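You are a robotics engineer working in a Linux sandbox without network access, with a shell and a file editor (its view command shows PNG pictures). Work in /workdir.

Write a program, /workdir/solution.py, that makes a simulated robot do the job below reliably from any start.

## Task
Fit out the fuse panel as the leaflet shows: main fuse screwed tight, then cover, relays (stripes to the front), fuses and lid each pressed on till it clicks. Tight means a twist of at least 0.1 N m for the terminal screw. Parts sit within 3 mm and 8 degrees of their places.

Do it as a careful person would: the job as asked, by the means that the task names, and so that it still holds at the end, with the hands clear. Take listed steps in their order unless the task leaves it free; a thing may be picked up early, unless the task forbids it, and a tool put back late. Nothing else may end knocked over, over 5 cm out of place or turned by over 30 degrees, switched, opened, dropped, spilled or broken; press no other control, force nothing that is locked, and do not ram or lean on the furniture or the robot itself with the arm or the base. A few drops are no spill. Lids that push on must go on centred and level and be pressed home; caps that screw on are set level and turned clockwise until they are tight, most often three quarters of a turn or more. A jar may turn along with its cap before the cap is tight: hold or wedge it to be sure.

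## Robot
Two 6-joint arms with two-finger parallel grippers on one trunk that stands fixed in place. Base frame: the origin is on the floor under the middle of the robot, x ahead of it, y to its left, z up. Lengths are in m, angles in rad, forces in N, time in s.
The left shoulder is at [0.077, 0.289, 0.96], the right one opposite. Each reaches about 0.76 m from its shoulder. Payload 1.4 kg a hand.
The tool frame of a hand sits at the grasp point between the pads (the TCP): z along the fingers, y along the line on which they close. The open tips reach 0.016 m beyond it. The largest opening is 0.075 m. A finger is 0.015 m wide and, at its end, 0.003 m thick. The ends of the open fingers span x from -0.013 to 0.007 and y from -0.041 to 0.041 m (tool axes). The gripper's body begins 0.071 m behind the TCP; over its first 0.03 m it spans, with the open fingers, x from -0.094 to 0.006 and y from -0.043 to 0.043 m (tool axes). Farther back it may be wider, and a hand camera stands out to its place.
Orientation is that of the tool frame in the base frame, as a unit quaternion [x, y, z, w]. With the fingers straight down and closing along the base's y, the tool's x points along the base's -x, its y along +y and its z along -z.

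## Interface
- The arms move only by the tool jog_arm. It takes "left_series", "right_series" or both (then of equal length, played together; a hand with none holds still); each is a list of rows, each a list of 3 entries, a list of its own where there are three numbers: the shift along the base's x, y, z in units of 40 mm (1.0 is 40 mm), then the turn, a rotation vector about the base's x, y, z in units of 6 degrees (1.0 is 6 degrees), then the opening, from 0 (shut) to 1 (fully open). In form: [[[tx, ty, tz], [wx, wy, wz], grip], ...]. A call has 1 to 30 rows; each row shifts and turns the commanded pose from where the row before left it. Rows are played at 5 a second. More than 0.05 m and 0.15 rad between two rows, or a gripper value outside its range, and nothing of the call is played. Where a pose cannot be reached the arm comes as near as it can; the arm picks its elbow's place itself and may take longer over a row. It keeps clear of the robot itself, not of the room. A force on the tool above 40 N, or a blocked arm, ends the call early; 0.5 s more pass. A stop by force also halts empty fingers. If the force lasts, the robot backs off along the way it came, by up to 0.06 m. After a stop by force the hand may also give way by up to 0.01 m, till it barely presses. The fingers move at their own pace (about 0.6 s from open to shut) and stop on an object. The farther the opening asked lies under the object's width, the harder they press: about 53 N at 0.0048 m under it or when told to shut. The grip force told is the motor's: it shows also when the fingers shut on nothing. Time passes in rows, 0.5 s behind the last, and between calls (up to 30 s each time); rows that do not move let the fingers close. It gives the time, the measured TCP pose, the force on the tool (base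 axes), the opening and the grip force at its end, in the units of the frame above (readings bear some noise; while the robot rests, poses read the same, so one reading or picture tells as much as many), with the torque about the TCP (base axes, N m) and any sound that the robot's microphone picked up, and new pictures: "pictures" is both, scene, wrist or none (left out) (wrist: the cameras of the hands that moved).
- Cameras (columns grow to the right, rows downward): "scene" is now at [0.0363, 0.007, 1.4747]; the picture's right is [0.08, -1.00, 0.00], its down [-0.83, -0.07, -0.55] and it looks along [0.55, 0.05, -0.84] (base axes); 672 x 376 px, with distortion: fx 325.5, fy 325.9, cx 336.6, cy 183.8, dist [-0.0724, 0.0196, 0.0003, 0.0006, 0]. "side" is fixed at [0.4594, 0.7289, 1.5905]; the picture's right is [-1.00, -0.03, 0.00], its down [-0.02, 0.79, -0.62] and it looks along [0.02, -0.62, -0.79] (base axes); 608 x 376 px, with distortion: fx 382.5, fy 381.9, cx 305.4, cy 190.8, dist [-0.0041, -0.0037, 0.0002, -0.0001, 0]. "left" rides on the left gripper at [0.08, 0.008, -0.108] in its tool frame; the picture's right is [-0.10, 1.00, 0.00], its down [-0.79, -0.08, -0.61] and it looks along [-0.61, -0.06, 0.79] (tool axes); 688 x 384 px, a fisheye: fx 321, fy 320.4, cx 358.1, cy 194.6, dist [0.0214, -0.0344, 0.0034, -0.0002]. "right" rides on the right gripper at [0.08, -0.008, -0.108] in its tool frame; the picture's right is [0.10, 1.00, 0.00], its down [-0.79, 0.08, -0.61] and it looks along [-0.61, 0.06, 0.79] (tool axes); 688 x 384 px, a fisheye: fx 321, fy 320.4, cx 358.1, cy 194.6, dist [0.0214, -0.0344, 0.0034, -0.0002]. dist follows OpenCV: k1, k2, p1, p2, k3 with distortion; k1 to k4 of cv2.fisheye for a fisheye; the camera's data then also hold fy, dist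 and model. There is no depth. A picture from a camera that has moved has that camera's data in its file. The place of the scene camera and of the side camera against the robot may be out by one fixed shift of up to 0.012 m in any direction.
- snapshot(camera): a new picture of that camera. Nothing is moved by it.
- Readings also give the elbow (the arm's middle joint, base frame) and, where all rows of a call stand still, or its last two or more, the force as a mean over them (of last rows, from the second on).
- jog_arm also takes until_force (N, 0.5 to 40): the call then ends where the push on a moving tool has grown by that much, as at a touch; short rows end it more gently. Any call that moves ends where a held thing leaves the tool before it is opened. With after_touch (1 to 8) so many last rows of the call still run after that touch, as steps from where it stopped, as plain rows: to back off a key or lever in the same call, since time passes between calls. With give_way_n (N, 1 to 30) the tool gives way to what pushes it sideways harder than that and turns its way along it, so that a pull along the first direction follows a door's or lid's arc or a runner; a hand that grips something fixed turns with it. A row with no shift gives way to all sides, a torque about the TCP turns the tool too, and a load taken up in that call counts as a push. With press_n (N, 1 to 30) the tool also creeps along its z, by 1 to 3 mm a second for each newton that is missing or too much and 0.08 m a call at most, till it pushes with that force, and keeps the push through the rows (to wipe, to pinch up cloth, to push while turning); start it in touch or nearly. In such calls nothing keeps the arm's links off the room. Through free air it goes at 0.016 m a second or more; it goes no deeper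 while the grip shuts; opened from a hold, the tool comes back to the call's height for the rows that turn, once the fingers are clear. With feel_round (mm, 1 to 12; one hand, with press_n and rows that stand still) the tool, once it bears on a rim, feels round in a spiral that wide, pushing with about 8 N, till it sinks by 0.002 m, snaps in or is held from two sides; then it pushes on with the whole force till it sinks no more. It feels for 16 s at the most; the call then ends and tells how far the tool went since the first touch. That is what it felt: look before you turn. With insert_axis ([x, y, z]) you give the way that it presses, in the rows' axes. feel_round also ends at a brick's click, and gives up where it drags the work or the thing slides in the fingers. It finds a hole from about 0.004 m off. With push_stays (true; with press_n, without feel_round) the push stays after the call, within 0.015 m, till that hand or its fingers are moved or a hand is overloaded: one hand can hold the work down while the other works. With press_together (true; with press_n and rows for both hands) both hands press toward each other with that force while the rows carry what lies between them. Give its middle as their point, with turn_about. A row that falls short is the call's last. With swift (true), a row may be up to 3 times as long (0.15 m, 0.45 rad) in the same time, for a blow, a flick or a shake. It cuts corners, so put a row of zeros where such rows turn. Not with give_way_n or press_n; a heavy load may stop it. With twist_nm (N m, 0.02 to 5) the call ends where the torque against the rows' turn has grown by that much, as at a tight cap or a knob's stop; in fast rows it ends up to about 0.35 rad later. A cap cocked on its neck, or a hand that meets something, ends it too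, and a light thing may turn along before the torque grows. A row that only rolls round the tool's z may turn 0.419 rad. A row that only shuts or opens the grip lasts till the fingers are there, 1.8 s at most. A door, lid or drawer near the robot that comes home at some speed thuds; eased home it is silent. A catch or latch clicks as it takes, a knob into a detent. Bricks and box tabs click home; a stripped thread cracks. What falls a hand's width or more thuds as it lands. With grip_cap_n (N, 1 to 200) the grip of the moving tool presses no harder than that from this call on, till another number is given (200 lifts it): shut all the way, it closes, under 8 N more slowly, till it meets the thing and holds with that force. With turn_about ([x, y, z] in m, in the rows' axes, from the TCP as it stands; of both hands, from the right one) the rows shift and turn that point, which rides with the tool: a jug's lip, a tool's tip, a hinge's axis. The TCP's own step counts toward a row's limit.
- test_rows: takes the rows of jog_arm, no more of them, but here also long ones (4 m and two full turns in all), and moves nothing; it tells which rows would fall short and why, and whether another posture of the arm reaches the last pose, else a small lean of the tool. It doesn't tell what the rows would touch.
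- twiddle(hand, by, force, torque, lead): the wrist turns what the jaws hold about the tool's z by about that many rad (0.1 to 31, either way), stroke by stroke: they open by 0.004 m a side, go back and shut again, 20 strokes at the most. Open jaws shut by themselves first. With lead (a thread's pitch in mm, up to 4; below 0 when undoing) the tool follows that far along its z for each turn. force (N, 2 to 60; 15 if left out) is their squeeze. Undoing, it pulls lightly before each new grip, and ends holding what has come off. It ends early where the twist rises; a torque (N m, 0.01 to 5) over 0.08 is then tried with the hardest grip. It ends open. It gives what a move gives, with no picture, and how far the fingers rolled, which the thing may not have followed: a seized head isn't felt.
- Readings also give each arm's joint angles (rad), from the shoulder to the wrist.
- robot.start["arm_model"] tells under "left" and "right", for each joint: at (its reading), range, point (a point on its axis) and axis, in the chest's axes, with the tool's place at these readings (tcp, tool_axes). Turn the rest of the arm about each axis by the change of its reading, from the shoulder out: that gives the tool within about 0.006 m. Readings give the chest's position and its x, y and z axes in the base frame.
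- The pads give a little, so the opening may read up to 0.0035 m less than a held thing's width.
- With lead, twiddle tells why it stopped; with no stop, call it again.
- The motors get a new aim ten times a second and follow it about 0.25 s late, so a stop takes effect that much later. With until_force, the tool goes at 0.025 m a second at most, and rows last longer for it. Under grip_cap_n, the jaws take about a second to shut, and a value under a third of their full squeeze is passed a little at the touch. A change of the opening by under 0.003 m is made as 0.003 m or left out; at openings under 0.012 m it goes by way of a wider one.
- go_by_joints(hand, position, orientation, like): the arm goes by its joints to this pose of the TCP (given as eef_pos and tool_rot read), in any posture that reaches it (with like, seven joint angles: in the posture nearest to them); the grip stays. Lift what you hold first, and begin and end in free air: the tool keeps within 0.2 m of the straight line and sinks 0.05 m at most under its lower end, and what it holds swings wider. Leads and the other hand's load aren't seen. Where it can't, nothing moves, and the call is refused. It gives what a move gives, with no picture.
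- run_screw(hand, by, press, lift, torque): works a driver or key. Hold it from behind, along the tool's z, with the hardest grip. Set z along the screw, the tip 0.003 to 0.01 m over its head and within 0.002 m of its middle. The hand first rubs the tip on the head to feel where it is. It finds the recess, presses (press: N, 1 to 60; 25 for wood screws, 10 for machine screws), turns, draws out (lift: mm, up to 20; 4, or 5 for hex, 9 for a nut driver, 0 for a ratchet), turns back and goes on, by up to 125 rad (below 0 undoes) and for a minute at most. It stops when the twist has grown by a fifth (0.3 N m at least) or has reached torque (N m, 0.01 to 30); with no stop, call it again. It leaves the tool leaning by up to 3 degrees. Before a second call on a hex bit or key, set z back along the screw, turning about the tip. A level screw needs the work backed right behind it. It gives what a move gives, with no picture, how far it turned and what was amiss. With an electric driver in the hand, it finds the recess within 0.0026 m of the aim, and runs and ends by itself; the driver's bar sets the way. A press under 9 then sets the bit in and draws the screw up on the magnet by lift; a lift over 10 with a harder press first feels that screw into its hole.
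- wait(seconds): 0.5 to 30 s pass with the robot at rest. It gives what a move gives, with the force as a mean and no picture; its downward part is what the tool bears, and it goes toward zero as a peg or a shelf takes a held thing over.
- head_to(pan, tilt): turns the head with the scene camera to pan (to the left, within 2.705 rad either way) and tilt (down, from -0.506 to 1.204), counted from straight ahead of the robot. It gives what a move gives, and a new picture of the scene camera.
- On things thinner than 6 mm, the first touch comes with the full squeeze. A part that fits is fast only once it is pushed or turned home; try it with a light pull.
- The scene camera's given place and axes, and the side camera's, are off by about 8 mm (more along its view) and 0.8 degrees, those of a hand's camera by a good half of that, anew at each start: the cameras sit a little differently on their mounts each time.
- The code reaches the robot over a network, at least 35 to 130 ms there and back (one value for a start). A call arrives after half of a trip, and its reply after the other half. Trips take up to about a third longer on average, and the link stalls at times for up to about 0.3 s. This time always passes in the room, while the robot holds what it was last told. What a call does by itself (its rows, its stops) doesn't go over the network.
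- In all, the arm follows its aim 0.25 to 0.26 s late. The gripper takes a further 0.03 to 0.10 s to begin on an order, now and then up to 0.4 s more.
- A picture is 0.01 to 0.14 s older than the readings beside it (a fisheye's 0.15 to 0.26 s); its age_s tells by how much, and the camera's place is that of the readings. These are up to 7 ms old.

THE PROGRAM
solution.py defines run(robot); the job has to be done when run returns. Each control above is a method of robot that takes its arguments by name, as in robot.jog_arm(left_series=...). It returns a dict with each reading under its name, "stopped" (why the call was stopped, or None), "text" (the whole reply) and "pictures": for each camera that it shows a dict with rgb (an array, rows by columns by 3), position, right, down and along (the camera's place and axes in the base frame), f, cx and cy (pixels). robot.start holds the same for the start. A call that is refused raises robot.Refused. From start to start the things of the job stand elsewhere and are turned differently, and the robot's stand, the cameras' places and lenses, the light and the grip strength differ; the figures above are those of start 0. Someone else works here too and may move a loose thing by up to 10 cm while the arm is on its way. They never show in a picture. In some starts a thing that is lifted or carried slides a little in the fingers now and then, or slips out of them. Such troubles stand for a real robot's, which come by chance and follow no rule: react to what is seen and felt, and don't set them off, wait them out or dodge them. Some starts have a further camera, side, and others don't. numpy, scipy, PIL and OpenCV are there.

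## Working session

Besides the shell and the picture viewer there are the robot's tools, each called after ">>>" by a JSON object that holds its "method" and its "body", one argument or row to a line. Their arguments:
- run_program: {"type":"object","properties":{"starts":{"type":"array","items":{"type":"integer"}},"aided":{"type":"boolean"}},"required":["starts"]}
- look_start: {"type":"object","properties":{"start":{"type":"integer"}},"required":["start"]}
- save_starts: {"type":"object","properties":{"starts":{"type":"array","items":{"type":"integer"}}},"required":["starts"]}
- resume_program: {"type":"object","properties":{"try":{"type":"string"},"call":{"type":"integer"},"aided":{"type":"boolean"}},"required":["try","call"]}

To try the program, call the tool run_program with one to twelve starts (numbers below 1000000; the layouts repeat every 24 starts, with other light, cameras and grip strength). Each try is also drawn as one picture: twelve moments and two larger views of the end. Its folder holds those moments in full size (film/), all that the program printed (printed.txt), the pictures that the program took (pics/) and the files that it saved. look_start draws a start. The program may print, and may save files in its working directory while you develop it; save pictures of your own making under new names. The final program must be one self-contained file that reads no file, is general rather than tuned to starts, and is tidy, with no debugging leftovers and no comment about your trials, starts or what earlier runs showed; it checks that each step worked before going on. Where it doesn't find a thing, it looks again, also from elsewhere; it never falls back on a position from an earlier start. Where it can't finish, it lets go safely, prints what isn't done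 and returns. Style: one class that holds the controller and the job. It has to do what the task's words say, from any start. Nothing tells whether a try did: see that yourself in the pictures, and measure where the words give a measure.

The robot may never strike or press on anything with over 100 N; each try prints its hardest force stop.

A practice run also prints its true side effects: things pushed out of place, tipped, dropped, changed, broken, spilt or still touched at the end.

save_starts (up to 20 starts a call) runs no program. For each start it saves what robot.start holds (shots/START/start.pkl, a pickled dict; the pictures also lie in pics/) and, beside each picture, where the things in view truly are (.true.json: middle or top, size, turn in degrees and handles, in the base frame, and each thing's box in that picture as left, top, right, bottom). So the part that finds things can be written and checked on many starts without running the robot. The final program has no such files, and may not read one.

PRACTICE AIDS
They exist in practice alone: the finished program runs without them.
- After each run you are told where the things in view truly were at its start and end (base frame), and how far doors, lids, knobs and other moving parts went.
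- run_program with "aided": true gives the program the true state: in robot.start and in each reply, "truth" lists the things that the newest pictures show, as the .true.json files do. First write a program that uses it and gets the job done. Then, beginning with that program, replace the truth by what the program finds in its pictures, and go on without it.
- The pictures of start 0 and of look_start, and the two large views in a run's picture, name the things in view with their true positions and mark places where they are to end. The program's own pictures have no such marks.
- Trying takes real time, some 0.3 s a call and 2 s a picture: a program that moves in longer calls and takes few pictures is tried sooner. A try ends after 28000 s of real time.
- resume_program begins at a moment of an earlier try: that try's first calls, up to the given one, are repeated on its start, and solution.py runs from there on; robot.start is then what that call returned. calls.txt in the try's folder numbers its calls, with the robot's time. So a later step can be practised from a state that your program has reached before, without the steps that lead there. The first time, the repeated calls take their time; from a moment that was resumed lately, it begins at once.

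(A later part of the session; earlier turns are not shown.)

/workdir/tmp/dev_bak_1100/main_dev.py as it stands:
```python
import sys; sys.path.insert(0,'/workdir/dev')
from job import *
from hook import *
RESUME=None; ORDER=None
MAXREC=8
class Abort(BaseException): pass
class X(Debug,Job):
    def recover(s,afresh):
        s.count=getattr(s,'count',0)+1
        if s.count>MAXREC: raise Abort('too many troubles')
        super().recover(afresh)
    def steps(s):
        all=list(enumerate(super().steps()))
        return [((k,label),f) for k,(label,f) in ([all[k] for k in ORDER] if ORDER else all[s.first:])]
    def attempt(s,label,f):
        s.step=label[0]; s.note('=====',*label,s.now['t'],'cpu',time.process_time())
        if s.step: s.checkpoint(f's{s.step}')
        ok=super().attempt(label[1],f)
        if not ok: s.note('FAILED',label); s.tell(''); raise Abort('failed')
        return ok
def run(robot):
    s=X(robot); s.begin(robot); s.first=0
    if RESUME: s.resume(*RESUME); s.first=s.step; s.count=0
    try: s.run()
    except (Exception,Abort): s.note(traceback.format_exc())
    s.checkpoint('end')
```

View /workdir/runs/054_start62/film.png

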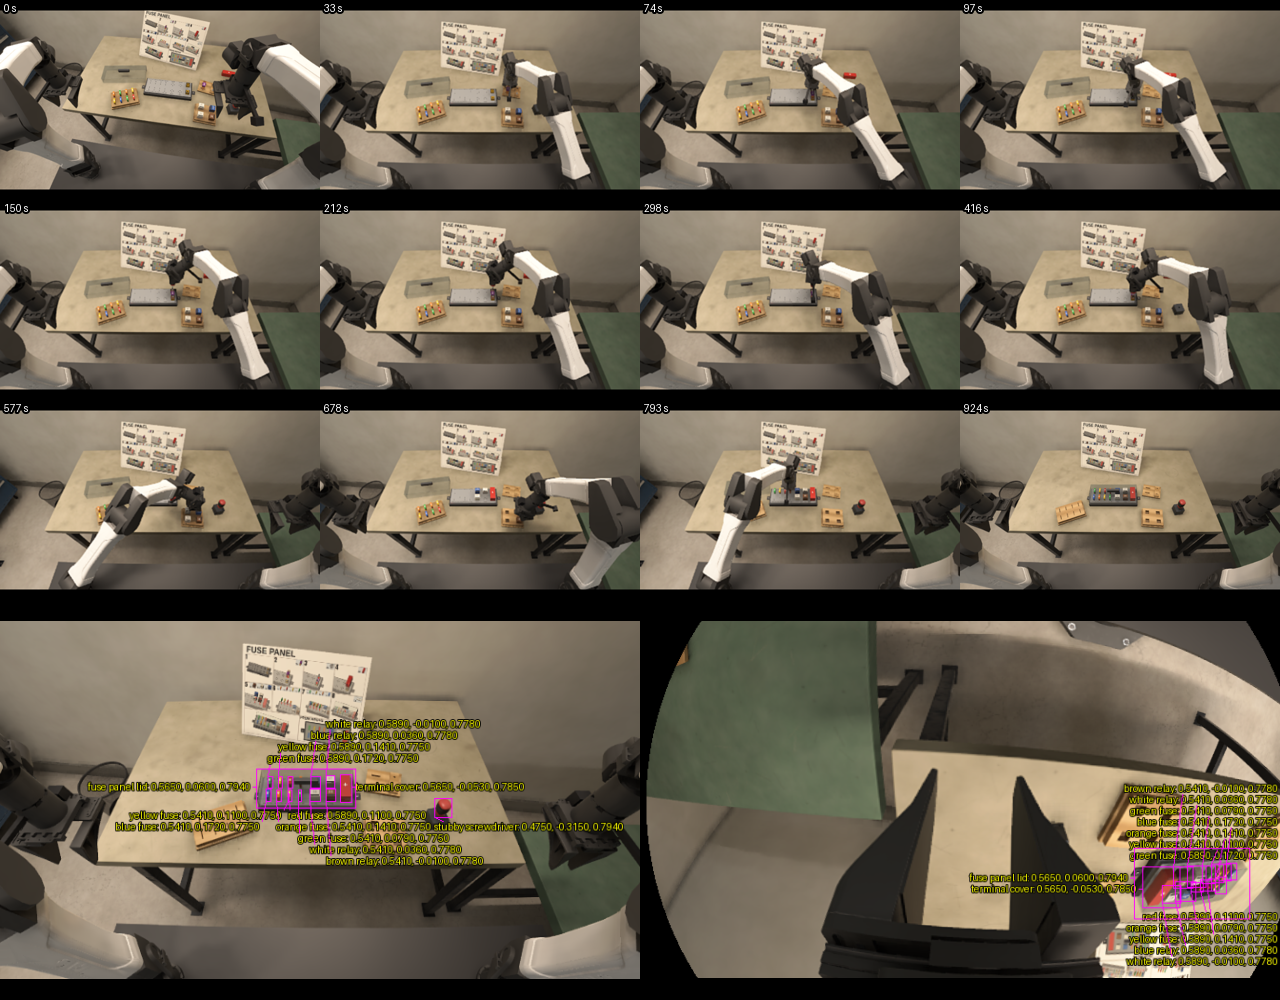

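```bash
cd /workdir; wc -l dev/*.py; cat dev/main_dev.py; cat dev/core.py
```

```text
    52 dev/arm.py
   539 dev/core.py
   315 dev/ctl.py
    42 dev/est.py
    65 dev/hook.py
     5 dev/io_.py
   802 dev/job.py
    70 dev/kin.py
    26 dev/main_dev.py
    57 dev/measure.py
    91 dev/models.py
    14 dev/probe_replay.py
    33 dev/viz.py
  2111 total
import sys; sys.path.insert(0,'/workdir/dev')
from job import *
from hook import *
RESUME=None; ORDER=None
MAXREC=5
class Abort(BaseException): pass
class X(Debug,Job):
    def recover(s,afresh):
        s.count=getattr(s,'count',0)+1
        if s.count>MAXREC: raise Abort('too many troubles')
        super().recover(afresh)
    def steps(s):
        all=list(enumerate(super().steps()))
        return [((k,label),f) for k,(label,f) in ([all[k] for k in ORDER] if ORDER else all[s.first:])]
    def attempt(s,label,f):
        s.step=label[0]; s.note('=====',*label,s.now['t'],'cpu',time.process_time())
        if s.step: s.checkpoint(f's{s.step}')
        ok=super().attempt(label[1],f)
        if not ok: s.note('FAILED',label); s.tell(''); raise Abort('failed')
        return ok
def run(robot):
    s=X(robot); s.begin(robot); s.first=0
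    if RESUME: s.resume(*RESUME); s.first=s.step; s.count=0
    try: s.run()
    except (Exception,Abort): s.note(traceback.format_exc())
    s.checkpoint('end')
import contextlib
import itertools
from functools import partial
from types import SimpleNamespace

import cv2
import numpy as np
from scipy.optimize import linear_sum_assignment
from scipy.spatial import ConvexHull
from scipy.spatial.transform import Rotation

MM = 1e-3
DEG = np.pi / 180
TABLE = 0.740
SIDE = {"right": 1, "left": -1}


# ---------------------------------------------------------------- rigid motions
def turn(vector):
    return cv2.Rodrigues(np.asarray(vector, float))[0]


def frame(position=(0, 0, 0), rotation=None):
    pose = np.eye(4)
    pose[:3, 3] = position
    if rotation is not None:
        pose[:3, :3] = rotation
    return pose


def flat(x=0.0, y=0.0, z=0.0, yaw=0.0):
    return frame((x, y, z), turn((0, 0, yaw)))


def inverse(pose):
    return frame(-pose[:3, :3].T @ pose[:3, 3], pose[:3, :3].T)


def carry(pose, points):
    return np.asarray(points, float) @ pose[:3, :3].T + pose[:3, 3]


def yaw_of(pose):
    return np.arctan2(pose[1, 0] - pose[0, 1], pose[0, 0] + pose[1, 1])


def wrap(angle, period=2 * np.pi):
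    return (angle + period / 2) % period - period / 2


def nudged(pose, step):
    """The pose shifted by step[:3] and turned about its own origin by step[3:], in base axes."""
    return frame(pose[:3, 3] + step[:3], turn(step[3:]) @ pose[:3, :3])


def gap(start, end):
    """The step that nudges start into end."""
    rotation = Rotation.from_matrix(end[:3, :3] @ start[:3, :3].T).as_rotvec()
    return np.r_[end[:3, 3] - start[:3, 3], rotation]


def lever(origin, point):
    """Turns a nudge about origin into the same motion as a nudge about point."""
    matrix = np.eye(6)
    matrix[:3, 3:] = np.cross(np.eye(3), point - origin).T
    return matrix


def spread(shift, angle, axes=np.eye(3)):
    """The covariance of a nudge, from its sizes in mm and degrees along the given axes."""
    both = np.kron(np.eye(2), axes)
    return both @ np.diag(np.r_[np.ones(3) * shift * MM, np.ones(3) * angle * DEG] ** 2) @ both.T


def raised(pose, height):
    return flat(z=height) @ pose


def leaning(position, yaw=0.0, tilt=0.0):
    """A tool pose with a level closing line whose fingers lean by tilt toward the heading yaw."""
    return frame(position, turn((0, 0, yaw)) @ turn((0, np.pi - tilt, 0)))


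# ---------------------------------------------------------------- the arm
UPPER_ARM, FOREARM, FOREARM_BEND, LEAST_BEND, WRIST = 0.264, 0.25224, 0.2402, 0.27, 0.0739
SHOULDER_OUT, TCP_IN_WRIST = 0.02, np.array([0.0442, 0.0, 0.1664])
JOINT_LOW = np.array([-2.5, -1.5, 0.42, -1.45, 0.1, -2.0])
JOINT_HIGH = np.array([2.9, 2.0, 3.0, 1.45, 3.04, 2.0])
STIFFNESS = np.array([300.0, 330.0, 300.0, 22.0, 18.0, 18.0])


def arm_base(hand):
    return np.array([0.06, -0.3 * SIDE[hand], 0.96])


def arm_chain(hand, q):
    """The tool pose, and a point and the axis of each of the six joints."""
    side = SIDE[hand]
    swing = turn((0, 0, side * q[0]))
    pitches = np.array([q[1], q[1] + q[2] - FOREARM_BEND, q[1] + q[2] + q[3]])
    links = np.c_[np.sin(pitches), np.zeros(3), np.cos(pitches)] * [[UPPER_ARM], [FOREARM], [WRIST]]
    points = np.cumsum(np.vstack([(0, 0, 0), (SHOULDER_OUT, 0, 0), links, (0, 0, 0)]), axis=0)
    points = points @ swing.T + arm_base(hand)
    wrist = swing @ turn((0, pitches[2], 0))
    tool = wrist @ turn((side * (q[4] - np.pi / 2), 0, 0)) @ turn((0, 0, side * q[5]))
    axes = np.array([(0, 0, side), *[swing[:, 1]] * 3, side * wrist[:, 0], side * tool[:, 2]])
    return frame(points[5] + tool @ TCP_IN_WRIST, tool), points, axes


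def arm_joints(hand, pose):
    """The joint angles for a tool pose. Beyond the arm's reach the elbow's angle falls under its limit."""
    side = SIDE[hand]
    wrist = pose[:3, 3] - pose[:3, :3] @ TCP_IN_WRIST - arm_base(hand)
    swing = np.arctan2(wrist[1], wrist[0])
    tool = turn((0, 0, -swing)) @ pose[:3, :3]
    pitch = np.arctan2(tool[0, 2], tool[2, 2]) % (2 * np.pi)
    out = np.hypot(wrist[0], wrist[1]) - SHOULDER_OUT - WRIST * np.sin(pitch)
    up = wrist[2] - WRIST * np.cos(pitch)
    cosine = (out ** 2 + up ** 2 - UPPER_ARM ** 2 - FOREARM ** 2) / (2 * UPPER_ARM * FOREARM)
    bend = np.arccos(np.clip(cosine, -1, 1)) - max(cosine - 1, 0)
    shoulder = np.arctan2(out, up) - np.arctan2(FOREARM * np.sin(bend), UPPER_ARM + FOREARM * np.cos(bend))
    elbow = bend + FOREARM_BEND
    return np.array([side * swing, shoulder, elbow, pitch - shoulder - elbow,
                     np.pi / 2 - side * np.arcsin(np.clip(tool[1, 2], -1, 1)),
                     side * np.arctan2(tool[1, 0], tool[1, 1])])


def joint_margin(hand, pose):
    """How far, in rad, the joint that is nearest to its limit is from it; each 5 mm of reach to spare count as 0.1 rad."""
    q = arm_joints(hand, pose)
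    bend = q[2] - FOREARM_BEND
    spare = UPPER_ARM * FOREARM / (UPPER_ARM + FOREARM) * (np.cos(LEAST_BEND) - np.cos(max(bend, 0)) + min(bend, 0))
    return min((q - JOINT_LOW).min(), (JOINT_HIGH - q).min(), 20 * spare)


def pushing(hand, read, point, force):
    """The aim at which the soft arm, held at the pose read, pushes on point (in the tool's axes) with force."""
    q = arm_joints(hand, read)
    pose, points, axes = arm_chain(hand, q)
    torques = (axes * np.cross(carry(pose, point) - points, force)).sum(1)
    return arm_chain(hand, q + torques / STIFFNESS)[0] @ inverse(pose) @ read


def gravity_torques(pose, points, axes):
    centres = np.array([(points[1] + points[2]) / 2, (points[2] + points[3]) / 2, (points[3] + points[4]) / 2,
                        points[4], points[5] + 0.07 * pose[:3, 2]])
    masses = np.triu(np.tile([1.4, 1.0, 0.45, 0.4, 0.7], (6, 1)), -1)
    levers = masses @ centres - masses.sum(1)[:, None] * points
    return 9.81 * (levers[:, 0] * axes[:, 1] - levers[:, 1] * axes[:, 0])


# What may be amiss between an arm's readings and its true pose: the shift and turn of its foot,
# the zero of each joint, and the sag of each joint per N m.
ARM_DOUBT = np.r_[[15 * MM] * 3, 0.3 * DEG, 0.3 * DEG, 1.0 * DEG,
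                  np.array([1.0, 1.0, 1.0, 2.5, 2.0, 1.5]) * DEG, 1e-6, 0.001, 0.002, 0.008, 0.02, 1e-6]
ARM_GUESS = np.r_[np.zeros(12), 0, 0.0005, 0.0005, 0.008, 0.02, 0]


def true_tool(hand, read, errors):
    q = arm_joints(hand, read)
    pose, points, axes = arm_chain(hand, q)
    bent = arm_chain(hand, q + errors[6:12] + errors[12:18] * gravity_torques(pose, points, axes))[0]
    foot = frame(arm_base(hand))
    return nudged(foot, errors[:6]) @ inverse(foot) @ bent @ inverse(pose) @ read


# ---------------------------------------------------------------- cameras
def make_view(picture):
    axes = np.array([picture["right"], picture["down"], picture["along"]], float).T
    left, _, right = np.linalg.svd(axes)
    return SimpleNamespace(rgb=picture["rgb"].astype(np.float32), pose=frame(picture["position"], left @ right),
                           focal=np.array([picture["f"], picture["fy"]]), dist=np.array(picture["dist"], float),
                           centre=np.array([picture["cx"], picture["cy"]]), fisheye=picture["model"] == "fisheye",
                           blockers=[])


def project(view, points):
    local = (points - view.pose[:3, 3]) @ view.pose[:3, :3]
    k = view.dist
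    radius = np.hypot(local[..., 0], local[..., 1]) + 1e-12
    if view.fisheye:
        angle = np.minimum(np.arctan2(radius, local[..., 2]), 1.5)
        square = angle ** 2
        scale = angle * (1 + square * (k[0] + square * (k[1] + square * (k[2] + square * k[3])))) / radius
    else:
        tangent = np.minimum(radius / np.maximum(local[..., 2], 1e-6), 2.0)
        square = tangent ** 2
        scale = tangent * (1 + square * (k[0] + square * (k[1] + square * k[4]))) / radius
    return local[..., :2] * scale[..., None] * view.focal + view.centre


def in_picture(view, pixels, border=4):
    size = np.array(view.rgb.shape[1::-1])
    inside = np.all((pixels > border) & (pixels < size - 1 - border), axis=-1)
    if view.fisheye:
        inside &= np.linalg.norm((pixels - view.centre) / view.focal, axis=-1) < 0.98
    return inside


def sample(image, pixels):
    pixels = pixels.astype(np.float32)
    return cv2.remap(image, pixels[..., 0], pixels[..., 1], cv2.INTER_LINEAR, borderMode=cv2.BORDER_REPLICATE)


# ---------------------------------------------------------------- models made of boxes
def box(x, y, z):
    """Corner to corner, from ranges in mm; a single number is a width about zero."""
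    return np.array([(-v / 2, v / 2) if np.isscalar(v) else v for v in (x, y, z)], float).T * MM


def solid(pose, corners):
    """A box as the planes [normal, offset] that bound it."""
    normals = np.vstack([-pose[:3, :3].T, pose[:3, :3].T])
    return np.c_[normals, np.r_[-corners[0], corners[1]] + normals @ pose[:3, 3]]


def hidden(eye, points, solids, slack=0.6 * MM):
    """Which points lie behind one of the convex solids, seen from eye."""
    rays = points - eye
    end = 1 - slack / np.linalg.norm(rays, axis=1)
    covered = np.zeros(len(points), bool)
    for planes in solids:
        speed = rays @ planes[:, :3].T
        when = (planes[:, 3] - planes[:, :3] @ eye) / np.where(np.abs(speed) < 1e-12, 1e-12, speed)
        enter = np.where(speed < 0, when, 0).max(1)
        leave = np.where(speed >= 0, when, np.inf).min(1)
        covered |= (enter < leave) & (enter < end)
    return covered


def line_marks(start, end, inward=(0, 0, 0), step=2 * MM, trim=0.8 * MM):
    """Rows of [point, tangent, direction to the darker side or zeros] along an edge."""
    length = np.linalg.norm(end - start)
    tangent = (end - start) / length
    count = int(np.clip((length - 2 * trim) / step, 1, 24))
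    along = trim + (np.arange(count) + 0.5) / count * (length - 2 * trim)
    return np.c_[start + along[:, None] * tangent, np.tile(np.r_[tangent, inward], (count, 1))]


def box_marks(corners, foot=True):
    marks = []
    for axis in range(3):
        for first in (0, 1):
            for second in (0, 1):
                start = corners[0].copy()
                start[(axis + 1) % 3] = corners[first, (axis + 1) % 3]
                start[(axis + 2) % 3] = corners[second, (axis + 2) % 3]
                end = start.copy()
                end[axis] = corners[1, axis]
                if foot or end[2] > corners[0, 2]:
                    marks.append(line_marks(start, end))
    return np.vstack(marks)


def patch_marks(corners, dark=1):
    """The rim of a level rectangle that is darker (or, with -1, lighter) than what is round it."""
    (x0, y0, _), (x1, y1, z) = corners
    rim = np.array([(x0, y0, z), (x1, y0, z), (x1, y1, z), (x0, y1, z)])
    inward = dark * np.array([(0, 1, 0), (-1, 0, 0), (0, -1, 0), (1, 0, 0)])
    return np.vstack([line_marks(rim[i], rim[(i + 1) % 4], inward[i], trim=0.5 * MM) for i in range(4)])


def ring_marks(x, y, z, radius, dark=1, count=12):
    angles = np.arange(count) * 2 * np.pi / count
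    out = np.c_[np.cos(angles), np.sin(angles), np.zeros(count)]
    return np.c_[(np.array([x, y, z]) + radius * out) * MM, np.cross((0, 0, 1), out), -dark * out]


def painted(colour, corners, counts=(4, 2, 2), weight=1.0, inset=1.2 * MM):
    """Spots (colour, point, weight) spread through a box."""
    inset = np.minimum(inset, (corners[1] - corners[0]) / 2)
    lines = [np.linspace(high, low, n) for low, high, n in zip(corners[0] + inset, corners[1] - inset, counts)]
    points = np.stack(np.meshgrid(*lines), axis=-1).reshape(-1, 3)
    return [(colour, point, weight / len(points)) for point in points]


ROUND = 90


def round_marks(profile, power, oblong=1.0):
    """Marks all over a body whose section is a rounded rectangle; profile holds rows of height and width in mm."""
    heights = np.arange(profile[0][0], profile[-1][0], 1.5)
    angles = np.arange(ROUND) * 2 * np.pi / ROUND
    section = np.c_[np.cos(angles), np.sin(angles)]
    section *= (oblong, 1) / np.linalg.norm(section, power, axis=1)[:, None]
    across = np.interp(heights, *np.transpose(profile))[:, None, None] / 2 * section
    points = np.dstack([across, np.repeat(heights[:, None], len(angles), 1)]) * MM
    up, around = np.gradient(points, axis=0), np.roll(points, -1, 1) - np.roll(points, 1, 1)
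    return np.dstack([points, *(v / np.linalg.norm(v, axis=2)[..., None] for v in (up, np.cross(up, around), around))])


def model(boxes=(), marks=(), plain=(), spots=(), shell=(), contour=np.zeros((0, 9))):
    """Boxes whose edges show, further marks, boxes that only hide things, spots of colour,
    boxes that only fill space, and marks that show only where they lie on the outline."""
    rows = [box_marks(corners) for corners in boxes] + list(marks)
    return SimpleNamespace(marks=np.vstack(rows + [np.zeros((0, 9))]), contour=contour, spots=list(spots),
                           boxes=[(np.eye(4), corners) for corners in (*boxes, *plain)],
                           bulk=[(np.eye(4), corners) for corners in (*boxes, *plain, *shell)])


def joined(*placed):
    """One model from (pose, model) pairs."""
    whole = model(spots=[(colour, carry(pose, point), weight) for pose, part in placed for colour, point, weight in part.spots])
    for pose, part in placed:
        for key in ("marks", "contour"):
            rows = (getattr(part, key).reshape(-1, 3) @ pose[:3, :3].T).reshape(-1, 9) + np.r_[pose[:3, 3], np.zeros(6)]
            setattr(whole, key, np.vstack([getattr(whole, key), rows]))
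        for key in ("boxes", "bulk"):
            getattr(whole, key).extend((pose @ inner, corners) for inner, corners in getattr(part, key))
    return whole


def solids_of(part, pose, shrink=0.0):
    return [solid(pose @ inner, corners + [[shrink], [-shrink]]) for inner, corners in part.boxes]


def visible_marks(view, part, pose, blockers=()):
    rings = part.contour.reshape(-1, ROUND, 9)
    facing = ((rings[..., :3] - carry(inverse(pose), view.pose[:3, 3])) * rings[..., 6:]).sum(2) > 0
    marks = np.vstack([part.marks, rings[facing != np.roll(facing, 1, 1)] * np.repeat([1, 1, 0], 3)])
    points = carry(pose, marks[:, :3])
    shown = in_picture(view, project(view, points))
    solids = solids_of(part, pose, 0.1 * MM) + list(view.blockers) + list(blockers)
    shown[shown] = ~hidden(view.pose[:3, 3], points[shown], solids)
    return marks[shown]


def edge_profiles(view, marks, pose, reach):
    """Across each mark: how plainly it should show, its normal in the picture, and how much like an edge each half pixel is."""
    points = carry(pose, marks[:, :3])
    pixels = project(view, points)
    along = project(view, points + 1e-4 * marks[:, 3:6] @ pose[:3, :3].T) - pixels
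    along /= np.linalg.norm(along, axis=1)[:, None] + 1e-12
    normals = along[:, ::-1] * [1, -1]
    darker = ((project(view, points + MM * marks[:, 6:] @ pose[:3, :3].T) - pixels) * normals).sum(1)
    offsets = np.arange(-2 * reach - 2, 2 * reach + 3) / 2
    line = pixels[:, None] + offsets[:, None] * normals[:, None]
    colours = sum(sample(view.rgb, line + shift * along[:, None]) for shift in (-1.2, 0, 1.2)) / 3
    change = (colours[:, 4:] - colours[:, :-4]) / (0.5 * (colours[:, 4:] + colours[:, :-4]).mean(2)[..., None] + 25)
    strength = np.where(darker[:, None] == 0, np.sqrt((change ** 2).mean(2)),
                        np.maximum(-np.sign(darker)[:, None] * change.mean(2), 0))
    return np.where(darker == 0, 1, np.minimum(darker ** 2, 1)), normals, offsets[2:-2], strength


def pixel_slopes(view, marks, pose, normals):
    """How each mark moves along its normal with each of the six components of a nudge."""
    points = carry(pose, marks[:, :3])
    pixels = project(view, points)
    slopes = np.stack([((project(view, points + 1e-5 * axis) - pixels) * normals).sum(1) / 1e-5
                       for axis in np.eye(3)], axis=1)
    return np.c_[slopes, np.cross(points - pose[:3, 3], slopes)]


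NARROW, WIDE = (5, 4, 3, 2, 2), (12, 9, 6, 4, 3, 2, 2)


def fit_edges(view, part, prior, doubt, blockers=(), start=None, reaches=NARROW):
    """The pose near prior (doubt: its 6 x 6 covariance) at which the model's edges lie on the picture's."""
    pose = prior if start is None else start
    stiffness = np.linalg.inv(doubt)
    result = SimpleNamespace(pose=pose, match=0.0, count=0, information=np.zeros((6, 6)))
    for reach in reaches:
        marks = visible_marks(view, part, pose, blockers)
        if len(marks) < 6:
            return result
        plain, normals, offsets, strength = edge_profiles(view, marks, pose, reach)
        peaks = (strength[:, 1:-1] >= strength[:, :-2]) & (strength[:, 1:-1] > strength[:, 2:])
        liking = peaks * np.sqrt(strength[:, 1:-1]) * np.exp(-0.5 * (offsets[1:-1] / (0.8 * reach)) ** 2)
        best, rows = liking.argmax(1) + 1, np.arange(len(marks))
        before, top, after = (strength[rows, best + k] for k in (-1, 0, 1))
        found = offsets[best] + 0.25 * (before - after) / np.minimum(before - 2 * top + after, -1e-9)
        trust = peaks.any(1) * np.clip((top - 0.03) / 0.12, 0, 1)
        slopes = pixel_slopes(view, marks, pose, normals)
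        step, off_prior = np.zeros(6), gap(pose, prior)
        for width in (reach, reach / 2, reach / 4, reach / 4):
            weights = trust / (1 + ((found - slopes @ step) / width) ** 2) ** 2
            information = slopes.T @ (slopes * weights[:, None])
            step = np.linalg.solve(information + stiffness, slopes.T @ (weights * found) + stiffness @ off_prior)
        pose = nudged(pose, step)
        agree = (trust > 0.15) & (np.abs(found - slopes @ step) < 0.8)
        result = SimpleNamespace(pose=pose, match=agree @ plain / (plain.sum() + 1e-9), count=int(agree.sum()), information=information)
    return result


def merit(fit):
    return fit.count * fit.match


def levelled(pose, height):
    return flat(*pose[:2, 3], height, yaw_of(pose))


# Edges that run side by side can hold a fit a few millimetres off; these hops shake it free.
HOPS = 2 * [flat(x * MM, y * MM, 0, yaw * DEG) for x, y, yaw in ((5, 0, 0), (-5, 0, 0), (0, 5, 0), (0, -5, 0), (0, 0, 7), (0, 0, -7))]


# ---------------------------------------------------------------- finding things by colour
# Hue and its width in degrees, then the ranges of saturation and brightness, all against the table's colour.
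COLOURS = {
    "red": (31, 13, 0.35, 9, 0.15, 9), "orange": (57, 11, 0.45, 9, 0.2, 9), "yellow": (80, 12, 0.25, 9, 0.2, 9),
    "green": (148, 35, 0.2, 9, 0.1, 9), "blue": (-102, 20, 0.25, 9, 0.15, 9), "purple": (-52, 28, 0.18, 9, 0.15, 9),
    "brown": (42, 20, 0.09, 0.7, 0.1, 0.85), "wood": (59, 22, 0.08, 0.42, 0.45, 9),
    "white": (-105, 60, 0.035, 0.22, 0.9, 9), "grey": (-105, 35, 0.07, 0.28, 0.75, 9),
    "slate": (-105, 45, 0.05, 0.3, 0.12, 0.72), "dark": (0, 1e4, -1, 0.45, 0.01, 0.66),
    "tint": (-120, 80, 0.008, 0.075, 0.6, 1.15), "table": (0, 1e4, -1, 0.04, 0.75, 1.35),
}


def table_colour(view):
    grid = np.stack(np.meshgrid(np.arange(0.3, 0.9, 0.01), np.arange(-0.55, 0.55, 0.01), TABLE), axis=-1)[:, :, 0]
    pixels = project(view, grid)
    colours = sample(view.rgb, pixels)[in_picture(view, pixels)] + 1
    green, blue = colours[:, 1] / colours[:, 0], colours[:, 2] / colours[:, 0]
    beige = (colours[:, 0] > 70) & (green > 0.83) & (green < 1.06) & (blue / green > 0.72) & (blue / green < 0.93)
    return np.median(colours[beige], axis=0) if beige.sum() > 20 else np.array([165.0, 152.0, 127.0])


def likeness(view, colour, rgb=None):
    """How well, from 0 to 1, each pixel of the picture (or each of the given colours) has the named colour."""
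    ratio = ((view.rgb if rgb is None else rgb) + 2) / table_colour(view).astype(np.float32)
    red, green, blue = np.moveaxis(ratio, -1, 0) / ratio.sum(-1)
    across, up = 1.5 * (red - green), 0.866 * (red + green - 2 * blue)
    hue, width, low, high, dim, bright = COLOURS[colour]
    strength, light = np.hypot(across, up), ratio.max(-1)
    inside = np.minimum.reduce([(strength - low) / (0.4 * abs(low)), (high - strength) / (0.4 * high),
                                (light - dim) / (0.3 * dim), (bright - light) / (0.3 * bright)])
    return np.clip(inside + 0.5, 0, 1) * np.exp(-(wrap(np.arctan2(up, across) / DEG - hue, 360) / width) ** 4)


def search(view, part, around, span, yaws, cell):
    """The level pose within span of around at which the part's spots meet their colours best, and how well."""
    radius = int(max(np.hypot(*point[:2]) for _, point, _ in part.spots) / cell) + 1
    steps = (np.ones(2) * span / cell).astype(int)
    xs, ys = (around[k, 3] + cell * np.arange(-n - radius, n + radius + 1) for k, n in enumerate(steps))
    spots = [(colour, round(point[2] + around[2, 3], 3), point, weight) for colour, point, weight in part.spots]
    images = {colour: likeness(view, colour).astype(np.float32) for colour in {spot[0] for spot in spots}}
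    maps = {}
    for height in {spot[1] for spot in spots}:
        grid = np.stack(np.meshgrid(xs, ys, height, indexing="ij"), axis=-1)[:, :, 0]
        pixels = project(view, grid)
        seen = in_picture(view, pixels) & (sample(view.shade, pixels) < 0.5)
        for colour in {spot[0] for spot in spots if spot[1] == height}:
            maps[colour, height] = np.where(seen, sample(images[colour], pixels), np.float32(0.3))
    best, pose = -1.0, around
    for yaw in yaws:
        score, rotation = np.zeros(2 * steps + 1, np.float32), turn((0, 0, yaw))
        for colour, height, point, weight in spots:
            i, j = radius + np.round(rotation[:2] @ point / cell).astype(int)
            score += np.float32(weight) * maps[colour, height][i:i + score.shape[0], j:j + score.shape[1]]
        score = cv2.GaussianBlur(score, (0, 0), 0.8)
        if score.max() > best:
            i, j = np.unravel_index(score.argmax(), score.shape)
            best, pose = score.max(), flat(xs[radius + i], ys[radius + j], around[2, 3], yaw)
    return pose, best / sum(spot[3] for spot in spots)


# ---------------------------------------------------------------- the hand
FULL_OPENING = 75 * MM
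FINGER_PROFILE = [(16, -6, 2.7), (-11, -33, 7.4), (-45, -67, 21.5), (-60, -82, 25.0)]  # z, far x, thickness


def finger_corners(opening, side, levels):
    return np.array([(x, side * (opening / MM / 2 + y), z) for z, far, thick in levels
                     for x in (6, far) for y in (0, thick)]) * MM


def finger_model(opening):
    """The outline of the fingers as the hand's camera sees it."""
    marks = []
    for side in (1, -1):
        tip, knee, shoulder, inner, heel, back = (
            np.array([x, side * (opening / MM / 2 + y), z]) * MM for x, y, z in
            ((6, 2.64, 16), (6, 7.35, -10.95), (6, 21.5, -45), (6, 0, 16), (-6, 0, 16), (-46, 1.75, -30)))
        marks += [line_marks(tip, knee, (0, -side, 0), 1.5 * MM, 1.5 * MM),
                  line_marks(knee, shoulder, (0, -side, 0), trim=1.5 * MM),
                  line_marks(heel, back, (0, side, 0), trim=2 * MM),
                  line_marks(inner, heel, (0, side, 0), 1.5 * MM, 1.5 * MM),
                  line_marks(inner, tip, (0, 0, -1), 0.6 * MM, 0.5 * MM)]
    return model(marks=marks)


def hand_hulls(opening):
    """The corners of the convex pieces that make up the fingers and the gripper's body."""
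    fingers = [finger_corners(opening, side, FINGER_PROFILE[k:k + 2]) for side in (1, -1) for k in range(3)]
    return fingers + [np.array([(x, y, z) for x in (-94, 10) for y in (-62, 62) for z in (-101, -57)]) * MM]


def hull_solid(points, grown=0.0):
    planes = np.unique(ConvexHull(points).equations.round(6), axis=0)
    return np.c_[planes[:, :3], grown - planes[:, 3]]


def hand_points(opening):
    """Points all over the fingers, the gripper, the wrist and the camera, and the room that each of them wants."""
    points = []
    for z in (17.3, 15, 12, 9, 6, 2, -3, -11, -22, -34, -45, -60):
        far, thick = (np.interp(-z, [-row[0] for row in FINGER_PROFILE], [row[k] for row in FINGER_PROFILE]) for k in (1, 2))
        points += [(x, side * (opening / MM / 2 + y), z) for side in (1, -1) for x in np.linspace(far, 6, 6)
                   for y in (0, thick)]
    points += [(x, y, z) for x in np.linspace(-94, 10, 5) for y in np.linspace(-62, 62, 6) for z in (-60, -100)]
    points += [(-44 + 46 * np.cos(a), 46 * np.sin(a), z) for a in np.arange(8) * np.pi / 4 for z in (-135, -170, -205)]
    points += [(x, y, z) for x, z in ((102, -122), (94, -111), (86, -100), (68, -112), (88, -134)) for y in (-18, 0, 18)]
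    points += [(x, 0, -120) for x in (20, 35, 50, 65)]
    points = np.array(points) * MM
    return points, np.clip((-points[:, 2] - 10 * MM) * 0.08, 0, 7 * MM)


def box_points(part):
    return np.array([carry(inner, point) for inner, corners in part.bulk
                     for _, point, _ in painted(None, corners, np.ceil((corners[1] - corners[0]) / 0.02).astype(int) + 1, inset=0)])


def distances(points, boxes):
    """How far each point is from the table and the nearest of the (pose, corners) boxes; below zero inside."""
    poses, corners = (np.array(column) for column in zip(*boxes))
    local = np.einsum("bpi,bij->bpj", points - poses[:, None, :3, 3], poses[:, :3, :3])
    outside = np.maximum(corners[:, None, 0] - local, local - corners[:, None, 1])
    away = np.linalg.norm(np.maximum(outside, 0), axis=2) + np.minimum(outside.max(2), 0)
    return np.minimum(away.min(0), points[:, 2] - TABLE)


def straight(start, end, step=0.03, angle=0.12):
    change = gap(start, end)
    count = int(max(np.linalg.norm(change[:3]) / step, np.linalg.norm(change[3:]) / angle)) + 1
    return [nudged(start, change * k / count) for k in range(1, count + 1)]


def within_limits(hand, pose):
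    return np.clip(arm_joints(hand, pose), JOINT_LOW + 0.03, JOINT_HIGH - 0.03)


def swept(hand, start, end):
    """The poses, a row apart, on the way along which all joints turn evenly."""
    first, last = within_limits(hand, start), within_limits(hand, end)
    for count in range(1, 200):
        poses = [arm_chain(hand, first + (last - first) * k / count)[0] for k in range(count + 1)]
        steps = np.array([gap(a, b) for a, b in zip(poses, poses[1:])])
        if np.linalg.norm(steps[:, :3], axis=1).max() < 0.036 and np.linalg.norm(steps[:, 3:], axis=1).max() < 0.125:
            return poses[1:]
```

```bash
cd /workdir; cat dev/models.py; cat dev/hook.py
```

```text
from core import *


# ---------------------------------------------------------------- the things of the job (sizes in mm)
PLATE = TABLE + 30 * MM


def panel_model():
    marks = [patch_marks(box((x + dx - 4.1, x + dx + 4.1), (y - 0.9, y + 0.9), 0))
             for y in (112, 81, 50, 19) for x in (24, -24) for dx in (8.2, -8.2)]
    marks += [patch_marks(box((x + dx - a, x + dx + a), (y + dy - b, y + dy + b), 0))
              for y in (-24, -70) for x in (24, -24)
              for dx, dy, a, b in ((7.9, 0, 0.9, 3.3), (-8, 0, 3.3, 0.9), (0, 8.4, 3.3, 0.9), (0, -8.4, 3.3, 0.9))]
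    posts = [box(x, (-123.8, -102.1), (0, 14.3)) for x in ((15.9, 36.8), (-36.8, -15.9))]
    for side in (1, -1):
        rim = np.array([(side * x, y, 17.1) for x, y in ((16, -123.8), (36.9, -123.8), (36.9, -102.1), (16, -102.1))]) * MM
        marks += [line_marks(start, end) for start, end in zip(rim, rim[1:])]
    rims = [box(sorted(side * np.array(x)), y, (14.4, 17)) for side in (1, -1) for x, y in
            (((15.9, 36.8), (-123.8, -121.4)), ((15.9, 36.8), (-104.5, -102.1)), ((34.4, 36.8), (-123.8, -102.1)))]
    spots = painted("grey", box(100, (-98, 132), 0), (4, 9, 1), 2) + painted("dark", box(115, 279, (-9, -9)), (2, 9, 1))
    spots += painted("dark", box(90, 279, (-9, -9)), (4, 2, 1))
    spots += [spot for post in posts for spot in painted("yellow", post, (2, 2, 2), 0.5, 4 * MM)]
    return model([box(117.4, 281.2, (-28.1, -8.4)), *posts], marks + [patch_marks(box(104, 268, 0), -1)],
                 [box(104, 268, (-8.4, 0)), *rims], spots)


def rack_model(length):
    top = box(99.5, length - 10, (12, 25.6))
    return model([box(109.8, length, (2.3, 12)), top],
                 spots=painted("wood", top, (2, 6, 1), 1, 2 * MM) + painted("wood", top, (5, 2, 1), 1, 2 * MM))


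def fuse_model(colour):
    return model([box(27.2, 7.6, (0.2, 18.4)), box(28.8, 8.7, (18.4, 21.3))], plain=[box(24.4, 1, (-12.5, 0))],
                 spots=painted(colour, box(27.2, 7.6, (1, 21.8)), (3, 2, 2), 0.5))


def relay_model(colour):
    body = box(27.5, 27.5, (1.3, 25.5))
    return model([body], [patch_marks(box((-11.8, -7.4), 23.2, (26, 26)))], [box(22, 18, (-11, 1.3))],
                 painted(colour, box((-6, 13), 26, (26, 26)), (3, 3, 1)))


def main_fuse_model():
    body = box(27.8, 18.6, (-3.8, 10.5))
    return model([body, box((13.9, 34), 16.2, (0, 1)), box((-34, -13.9), 16.2, (0, 1))],
                 [ring_marks(x, 0, 1, 3.3, 0) for x in (25.5, -25.5)], spots=painted("purple", box(27.8, 18.6, (1, 10.5)), (4, 3, 2), 2))


def tray_model():
    board = box((-46.2, 42.8), (-81.2, 28), (2.9, 12.2))
    rests = [box(x, 27.3, (12.2, 19.2)) for x in ((15.9, 24.1), (-24.1, -15.9))]
    return model([board, box((-39.8, 40.7), (-71.8, -44), (12.2, 18.3)), *rests],
                 spots=painted("wood", board, (2, 6, 1), 1, 2 * MM) + painted("wood", board, (5, 2, 1), 1, 2 * MM))


def screw_model():
    return model(plain=[box(9, 9, (0, 4.5)), box(5, 5, (-11.5, 0))])


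def cover_model():
    body = box(81, 28.8, (0, 29.3))
    return model([body], spots=painted("red", body, (6, 3, 2)))


def lid_model():
    handle = box(12.3, 69.4, (46.3, 63.9))
    spots = painted("slate", box(12.3, 69.4, (60, 60)), (2, 6, 1), 2) + painted("tint", box(0, 110, (60, 60)), (1, 2, 1))
    spots += painted("tint", box(90, 240, (46, 46)), (4, 6, 1)) + painted("table", box(170, 330, (25, 25)), (2, 5, 1))
    return model([handle], [box_marks(box(111, 275, (0, 46.3)))], spots=spots, shell=[box(111, 275, (0, 46.3))])


def stand_model():
    return model([box(49.3, 49.3, (-1.6, 38.9))], [ring_marks(0, 0, 40, 4.5, count=16)], spots=painted("dark", box(36, 36, (5, 36)), (3, 3, 2)))


def driver_model():
    handle = round_marks(((43, 23), (45.5, 26.5), (48, 26.5), (51.3, 23.4), (55, 23.9), (59, 26.7), (63.8, 30.1), (68.6, 31.2),
                          (74.4, 31.8), (86.5, 32.2), (89, 30.7), (91.8, 24.6), (94.5, 12)), 2.7, 1.085)
    shaft = round_marks(((1.5, 3.4), (4, 5.9), (40, 5.9)), 2)
    seams = [np.c_[ring[:, :3], ring[:, 9:], np.tile((0, 0, -1), (len(ring), 1))] for ring in (handle[29], shaft[9, ::4])]
    cores = [box(24, 24, (63, 91)), box(30, 13, (66, 89)), box(13, 30, (66, 89)), box(18, 18, (43, 63)), box(4.1, 4.1, (4, 43))]
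    return model(marks=seams, plain=cores, shell=[box(32, 32, (43, 95)), box(2, 2, (0, 4))],
                 contour=np.vstack([*handle, *shaft])[:, :9], spots=painted("red", box(16, 16, (92, 92)), (3, 3, 1), 2))


def leaflet_model():
    sheet = joined((frame(rotation=turn((0, 22 * DEG, 0))), model(plain=[box((0, 60), 440, (0, 340))])))
    sheet.spots = painted("white", box((5, 5), 410, 0), (1, 12, 1)) + painted("table", box((-12, -12), 410, 0), (1, 12, 1))
    sheet.spots += painted("white", box((20, 70), 415, 0), (3, 2, 1), 0.5) + painted("table", box((0, 50), 480, 0), (3, 2, 1), 0.5)
    return sheet
import sys, os, pickle, time, traceback
from viz import *
from job import kind
np.set_printoptions(linewidth=220,suppress=True,precision=2,floatmode='fixed')
class Spy:
    def __init__(s,robot,owner): s._r=robot; s.start=robot.start; s.Refused=robot.Refused; s.n=0; s.owner=owner
    def __getattr__(s,k):
        f=getattr(s._r,k)
        def g(**kw):
            r=f(**kw)
            if k!='test_rows': s.n+=1
            s.owner.called(k,kw,r); return r
        return g
def fmt(w):
    if isinstance(w,(float,np.floating)): return f'{w:.2f}' if abs(w)>=0.1 or w==0 else f'{w:.4f}'
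    return str(w)
class Debug:
    verbose=True
    def begin(s,robot):
        s.robot=Spy(robot,s); s.views=0; s.truth={}; s.tag=''; s.t0=time.time()
    def note(s,*w):
        with open('dbg.txt','a') as f: print(f'[{s.robot.n}]',*[fmt(x) for x in w],file=f)
    def called(s,k,kw,r):
        extra=[l for l in r['text'].split('\n') if not l.startswith(('left_','right_','chest','head','t:','truth')) and 'joints allow' not in l and l.strip()]
        if extra or r.get('stopped'): s.note('   <<',k,r.get('t'),r.get('stopped') or '',' | '.join(extra)[:400])
        for t in r.get('truth') or []: s.truth[(t['name'],)]=t
        s.last_truth=r.get('truth') or getattr(s,'last_truth',[])
        with open('replies.pkl','ab') as f: pickle.dump((s.robot.n,k,kw,{a:b for a,b in r.items() if a!='pictures'}),f)
    def wrist_view(s,hand):
        v=super().wrist_view(hand); v.n=s.robot.n
        os.makedirs('v',exist_ok=True)
        pic=dict(s.now['pictures'][hand]); 
        pickle.dump((hand,dict(s.now,pictures={hand:pic}),s.state()),open(f'v/{v.n:04d}.pkl','wb'))
        return v
    def shown(s,view,part,pose,blockers=()):
        if not hasattr(view,'im'): view.im=up(view,2,1.15)
        if len(part.marks): draw(view.im,view,part,pose,2,blockers=blockers)
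        os.makedirs('v',exist_ok=True)
        cv2.imwrite(f'v/{getattr(view,"n",s.robot.n):04d}.jpg',(view.im[::-1,::-1] if view.fisheye else view.im)[:,:,::-1],[1,88])
    def state(s):
        d={k:v for k,v in s.__dict__.items() if k not in('robot','now','things','t0')}
        d['things']={k:{a:b for a,b in t.__dict__.items() if a!='model'} for k,t in s.things.items()}
        return d
    def restore(s,d):
        d=dict(d); T=d.pop('things'); s.__dict__.update(d)
        for k,t in T.items():
            if k=='screwdriver': k='stand'; t=dict(t,name=k)
            s.things[k].__dict__.update(t)
            if k[-1].isdigit() and t['on']: s.things[k].found=True
    def checkpoint(s,name):
        pickle.dump((s.robot.n,s.state()),open(f'ck_{name}.pkl','wb')); s.note('CHECKPOINT',name,'call',s.robot.n,'t',s.now['t'],'real',time.time()-s.t0)
    def resume(s,run,name):
        n,d=pickle.load(open(f'/workdir/runs/{run}/ck_{name}.pkl','rb')); d.pop('truth',None); s.restore(d); s.robot.n=n
    def tell(s,*names):
        for t in s.last_truth:
            if any(n in t['name'] for n in names): s.note('   truth',t['name'],t['centre'],'yaw',t['yaw'],'tilt',t['tilt'],t['foot_top_z'])
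    def force(s,hand,label=''):
        r=s.now; T=inverse(s.pose('panel'))@s.tool(hand)
        s.note(label,'t',r['t'],'tip',carry(T,[0,0,0.016])*1e3,'F',np.array(r.get(hand+'_mean force',r[hand+'_contact_force'])),'M',np.array(r[hand+'_ft_torque']),'open',r[hand+'_opening']*1e3,r[hand+'_finger_force'])
    def screw_truth(s): return [(t['yaw'],t['foot_top_z'][1]) for t in s.last_truth if 'terminal screw' in t['name'] and t['centre'][2]>0.775]
    def held_truth(s,hand):
        th=s.held(hand); P=s.pose(th.name); c=carry(P,[0,0,(kind(th.name).top+kind(th.name).foot)/2]); w=th.name.split()[0]
        T=[t for t in s.last_truth if w in t['name'] and (w!='fuse' or t['name'].endswith(' fuse'))]
        if not T: return ''
        t=min(T,key=lambda t:np.linalg.norm(t['centre']-c)); return ('truth-est',np.array(t['centre'])*1e3-c*1e3,'tilt',t['tilt'],'est',round(np.arccos(min(P[2,2],1))/DEG,1))
```

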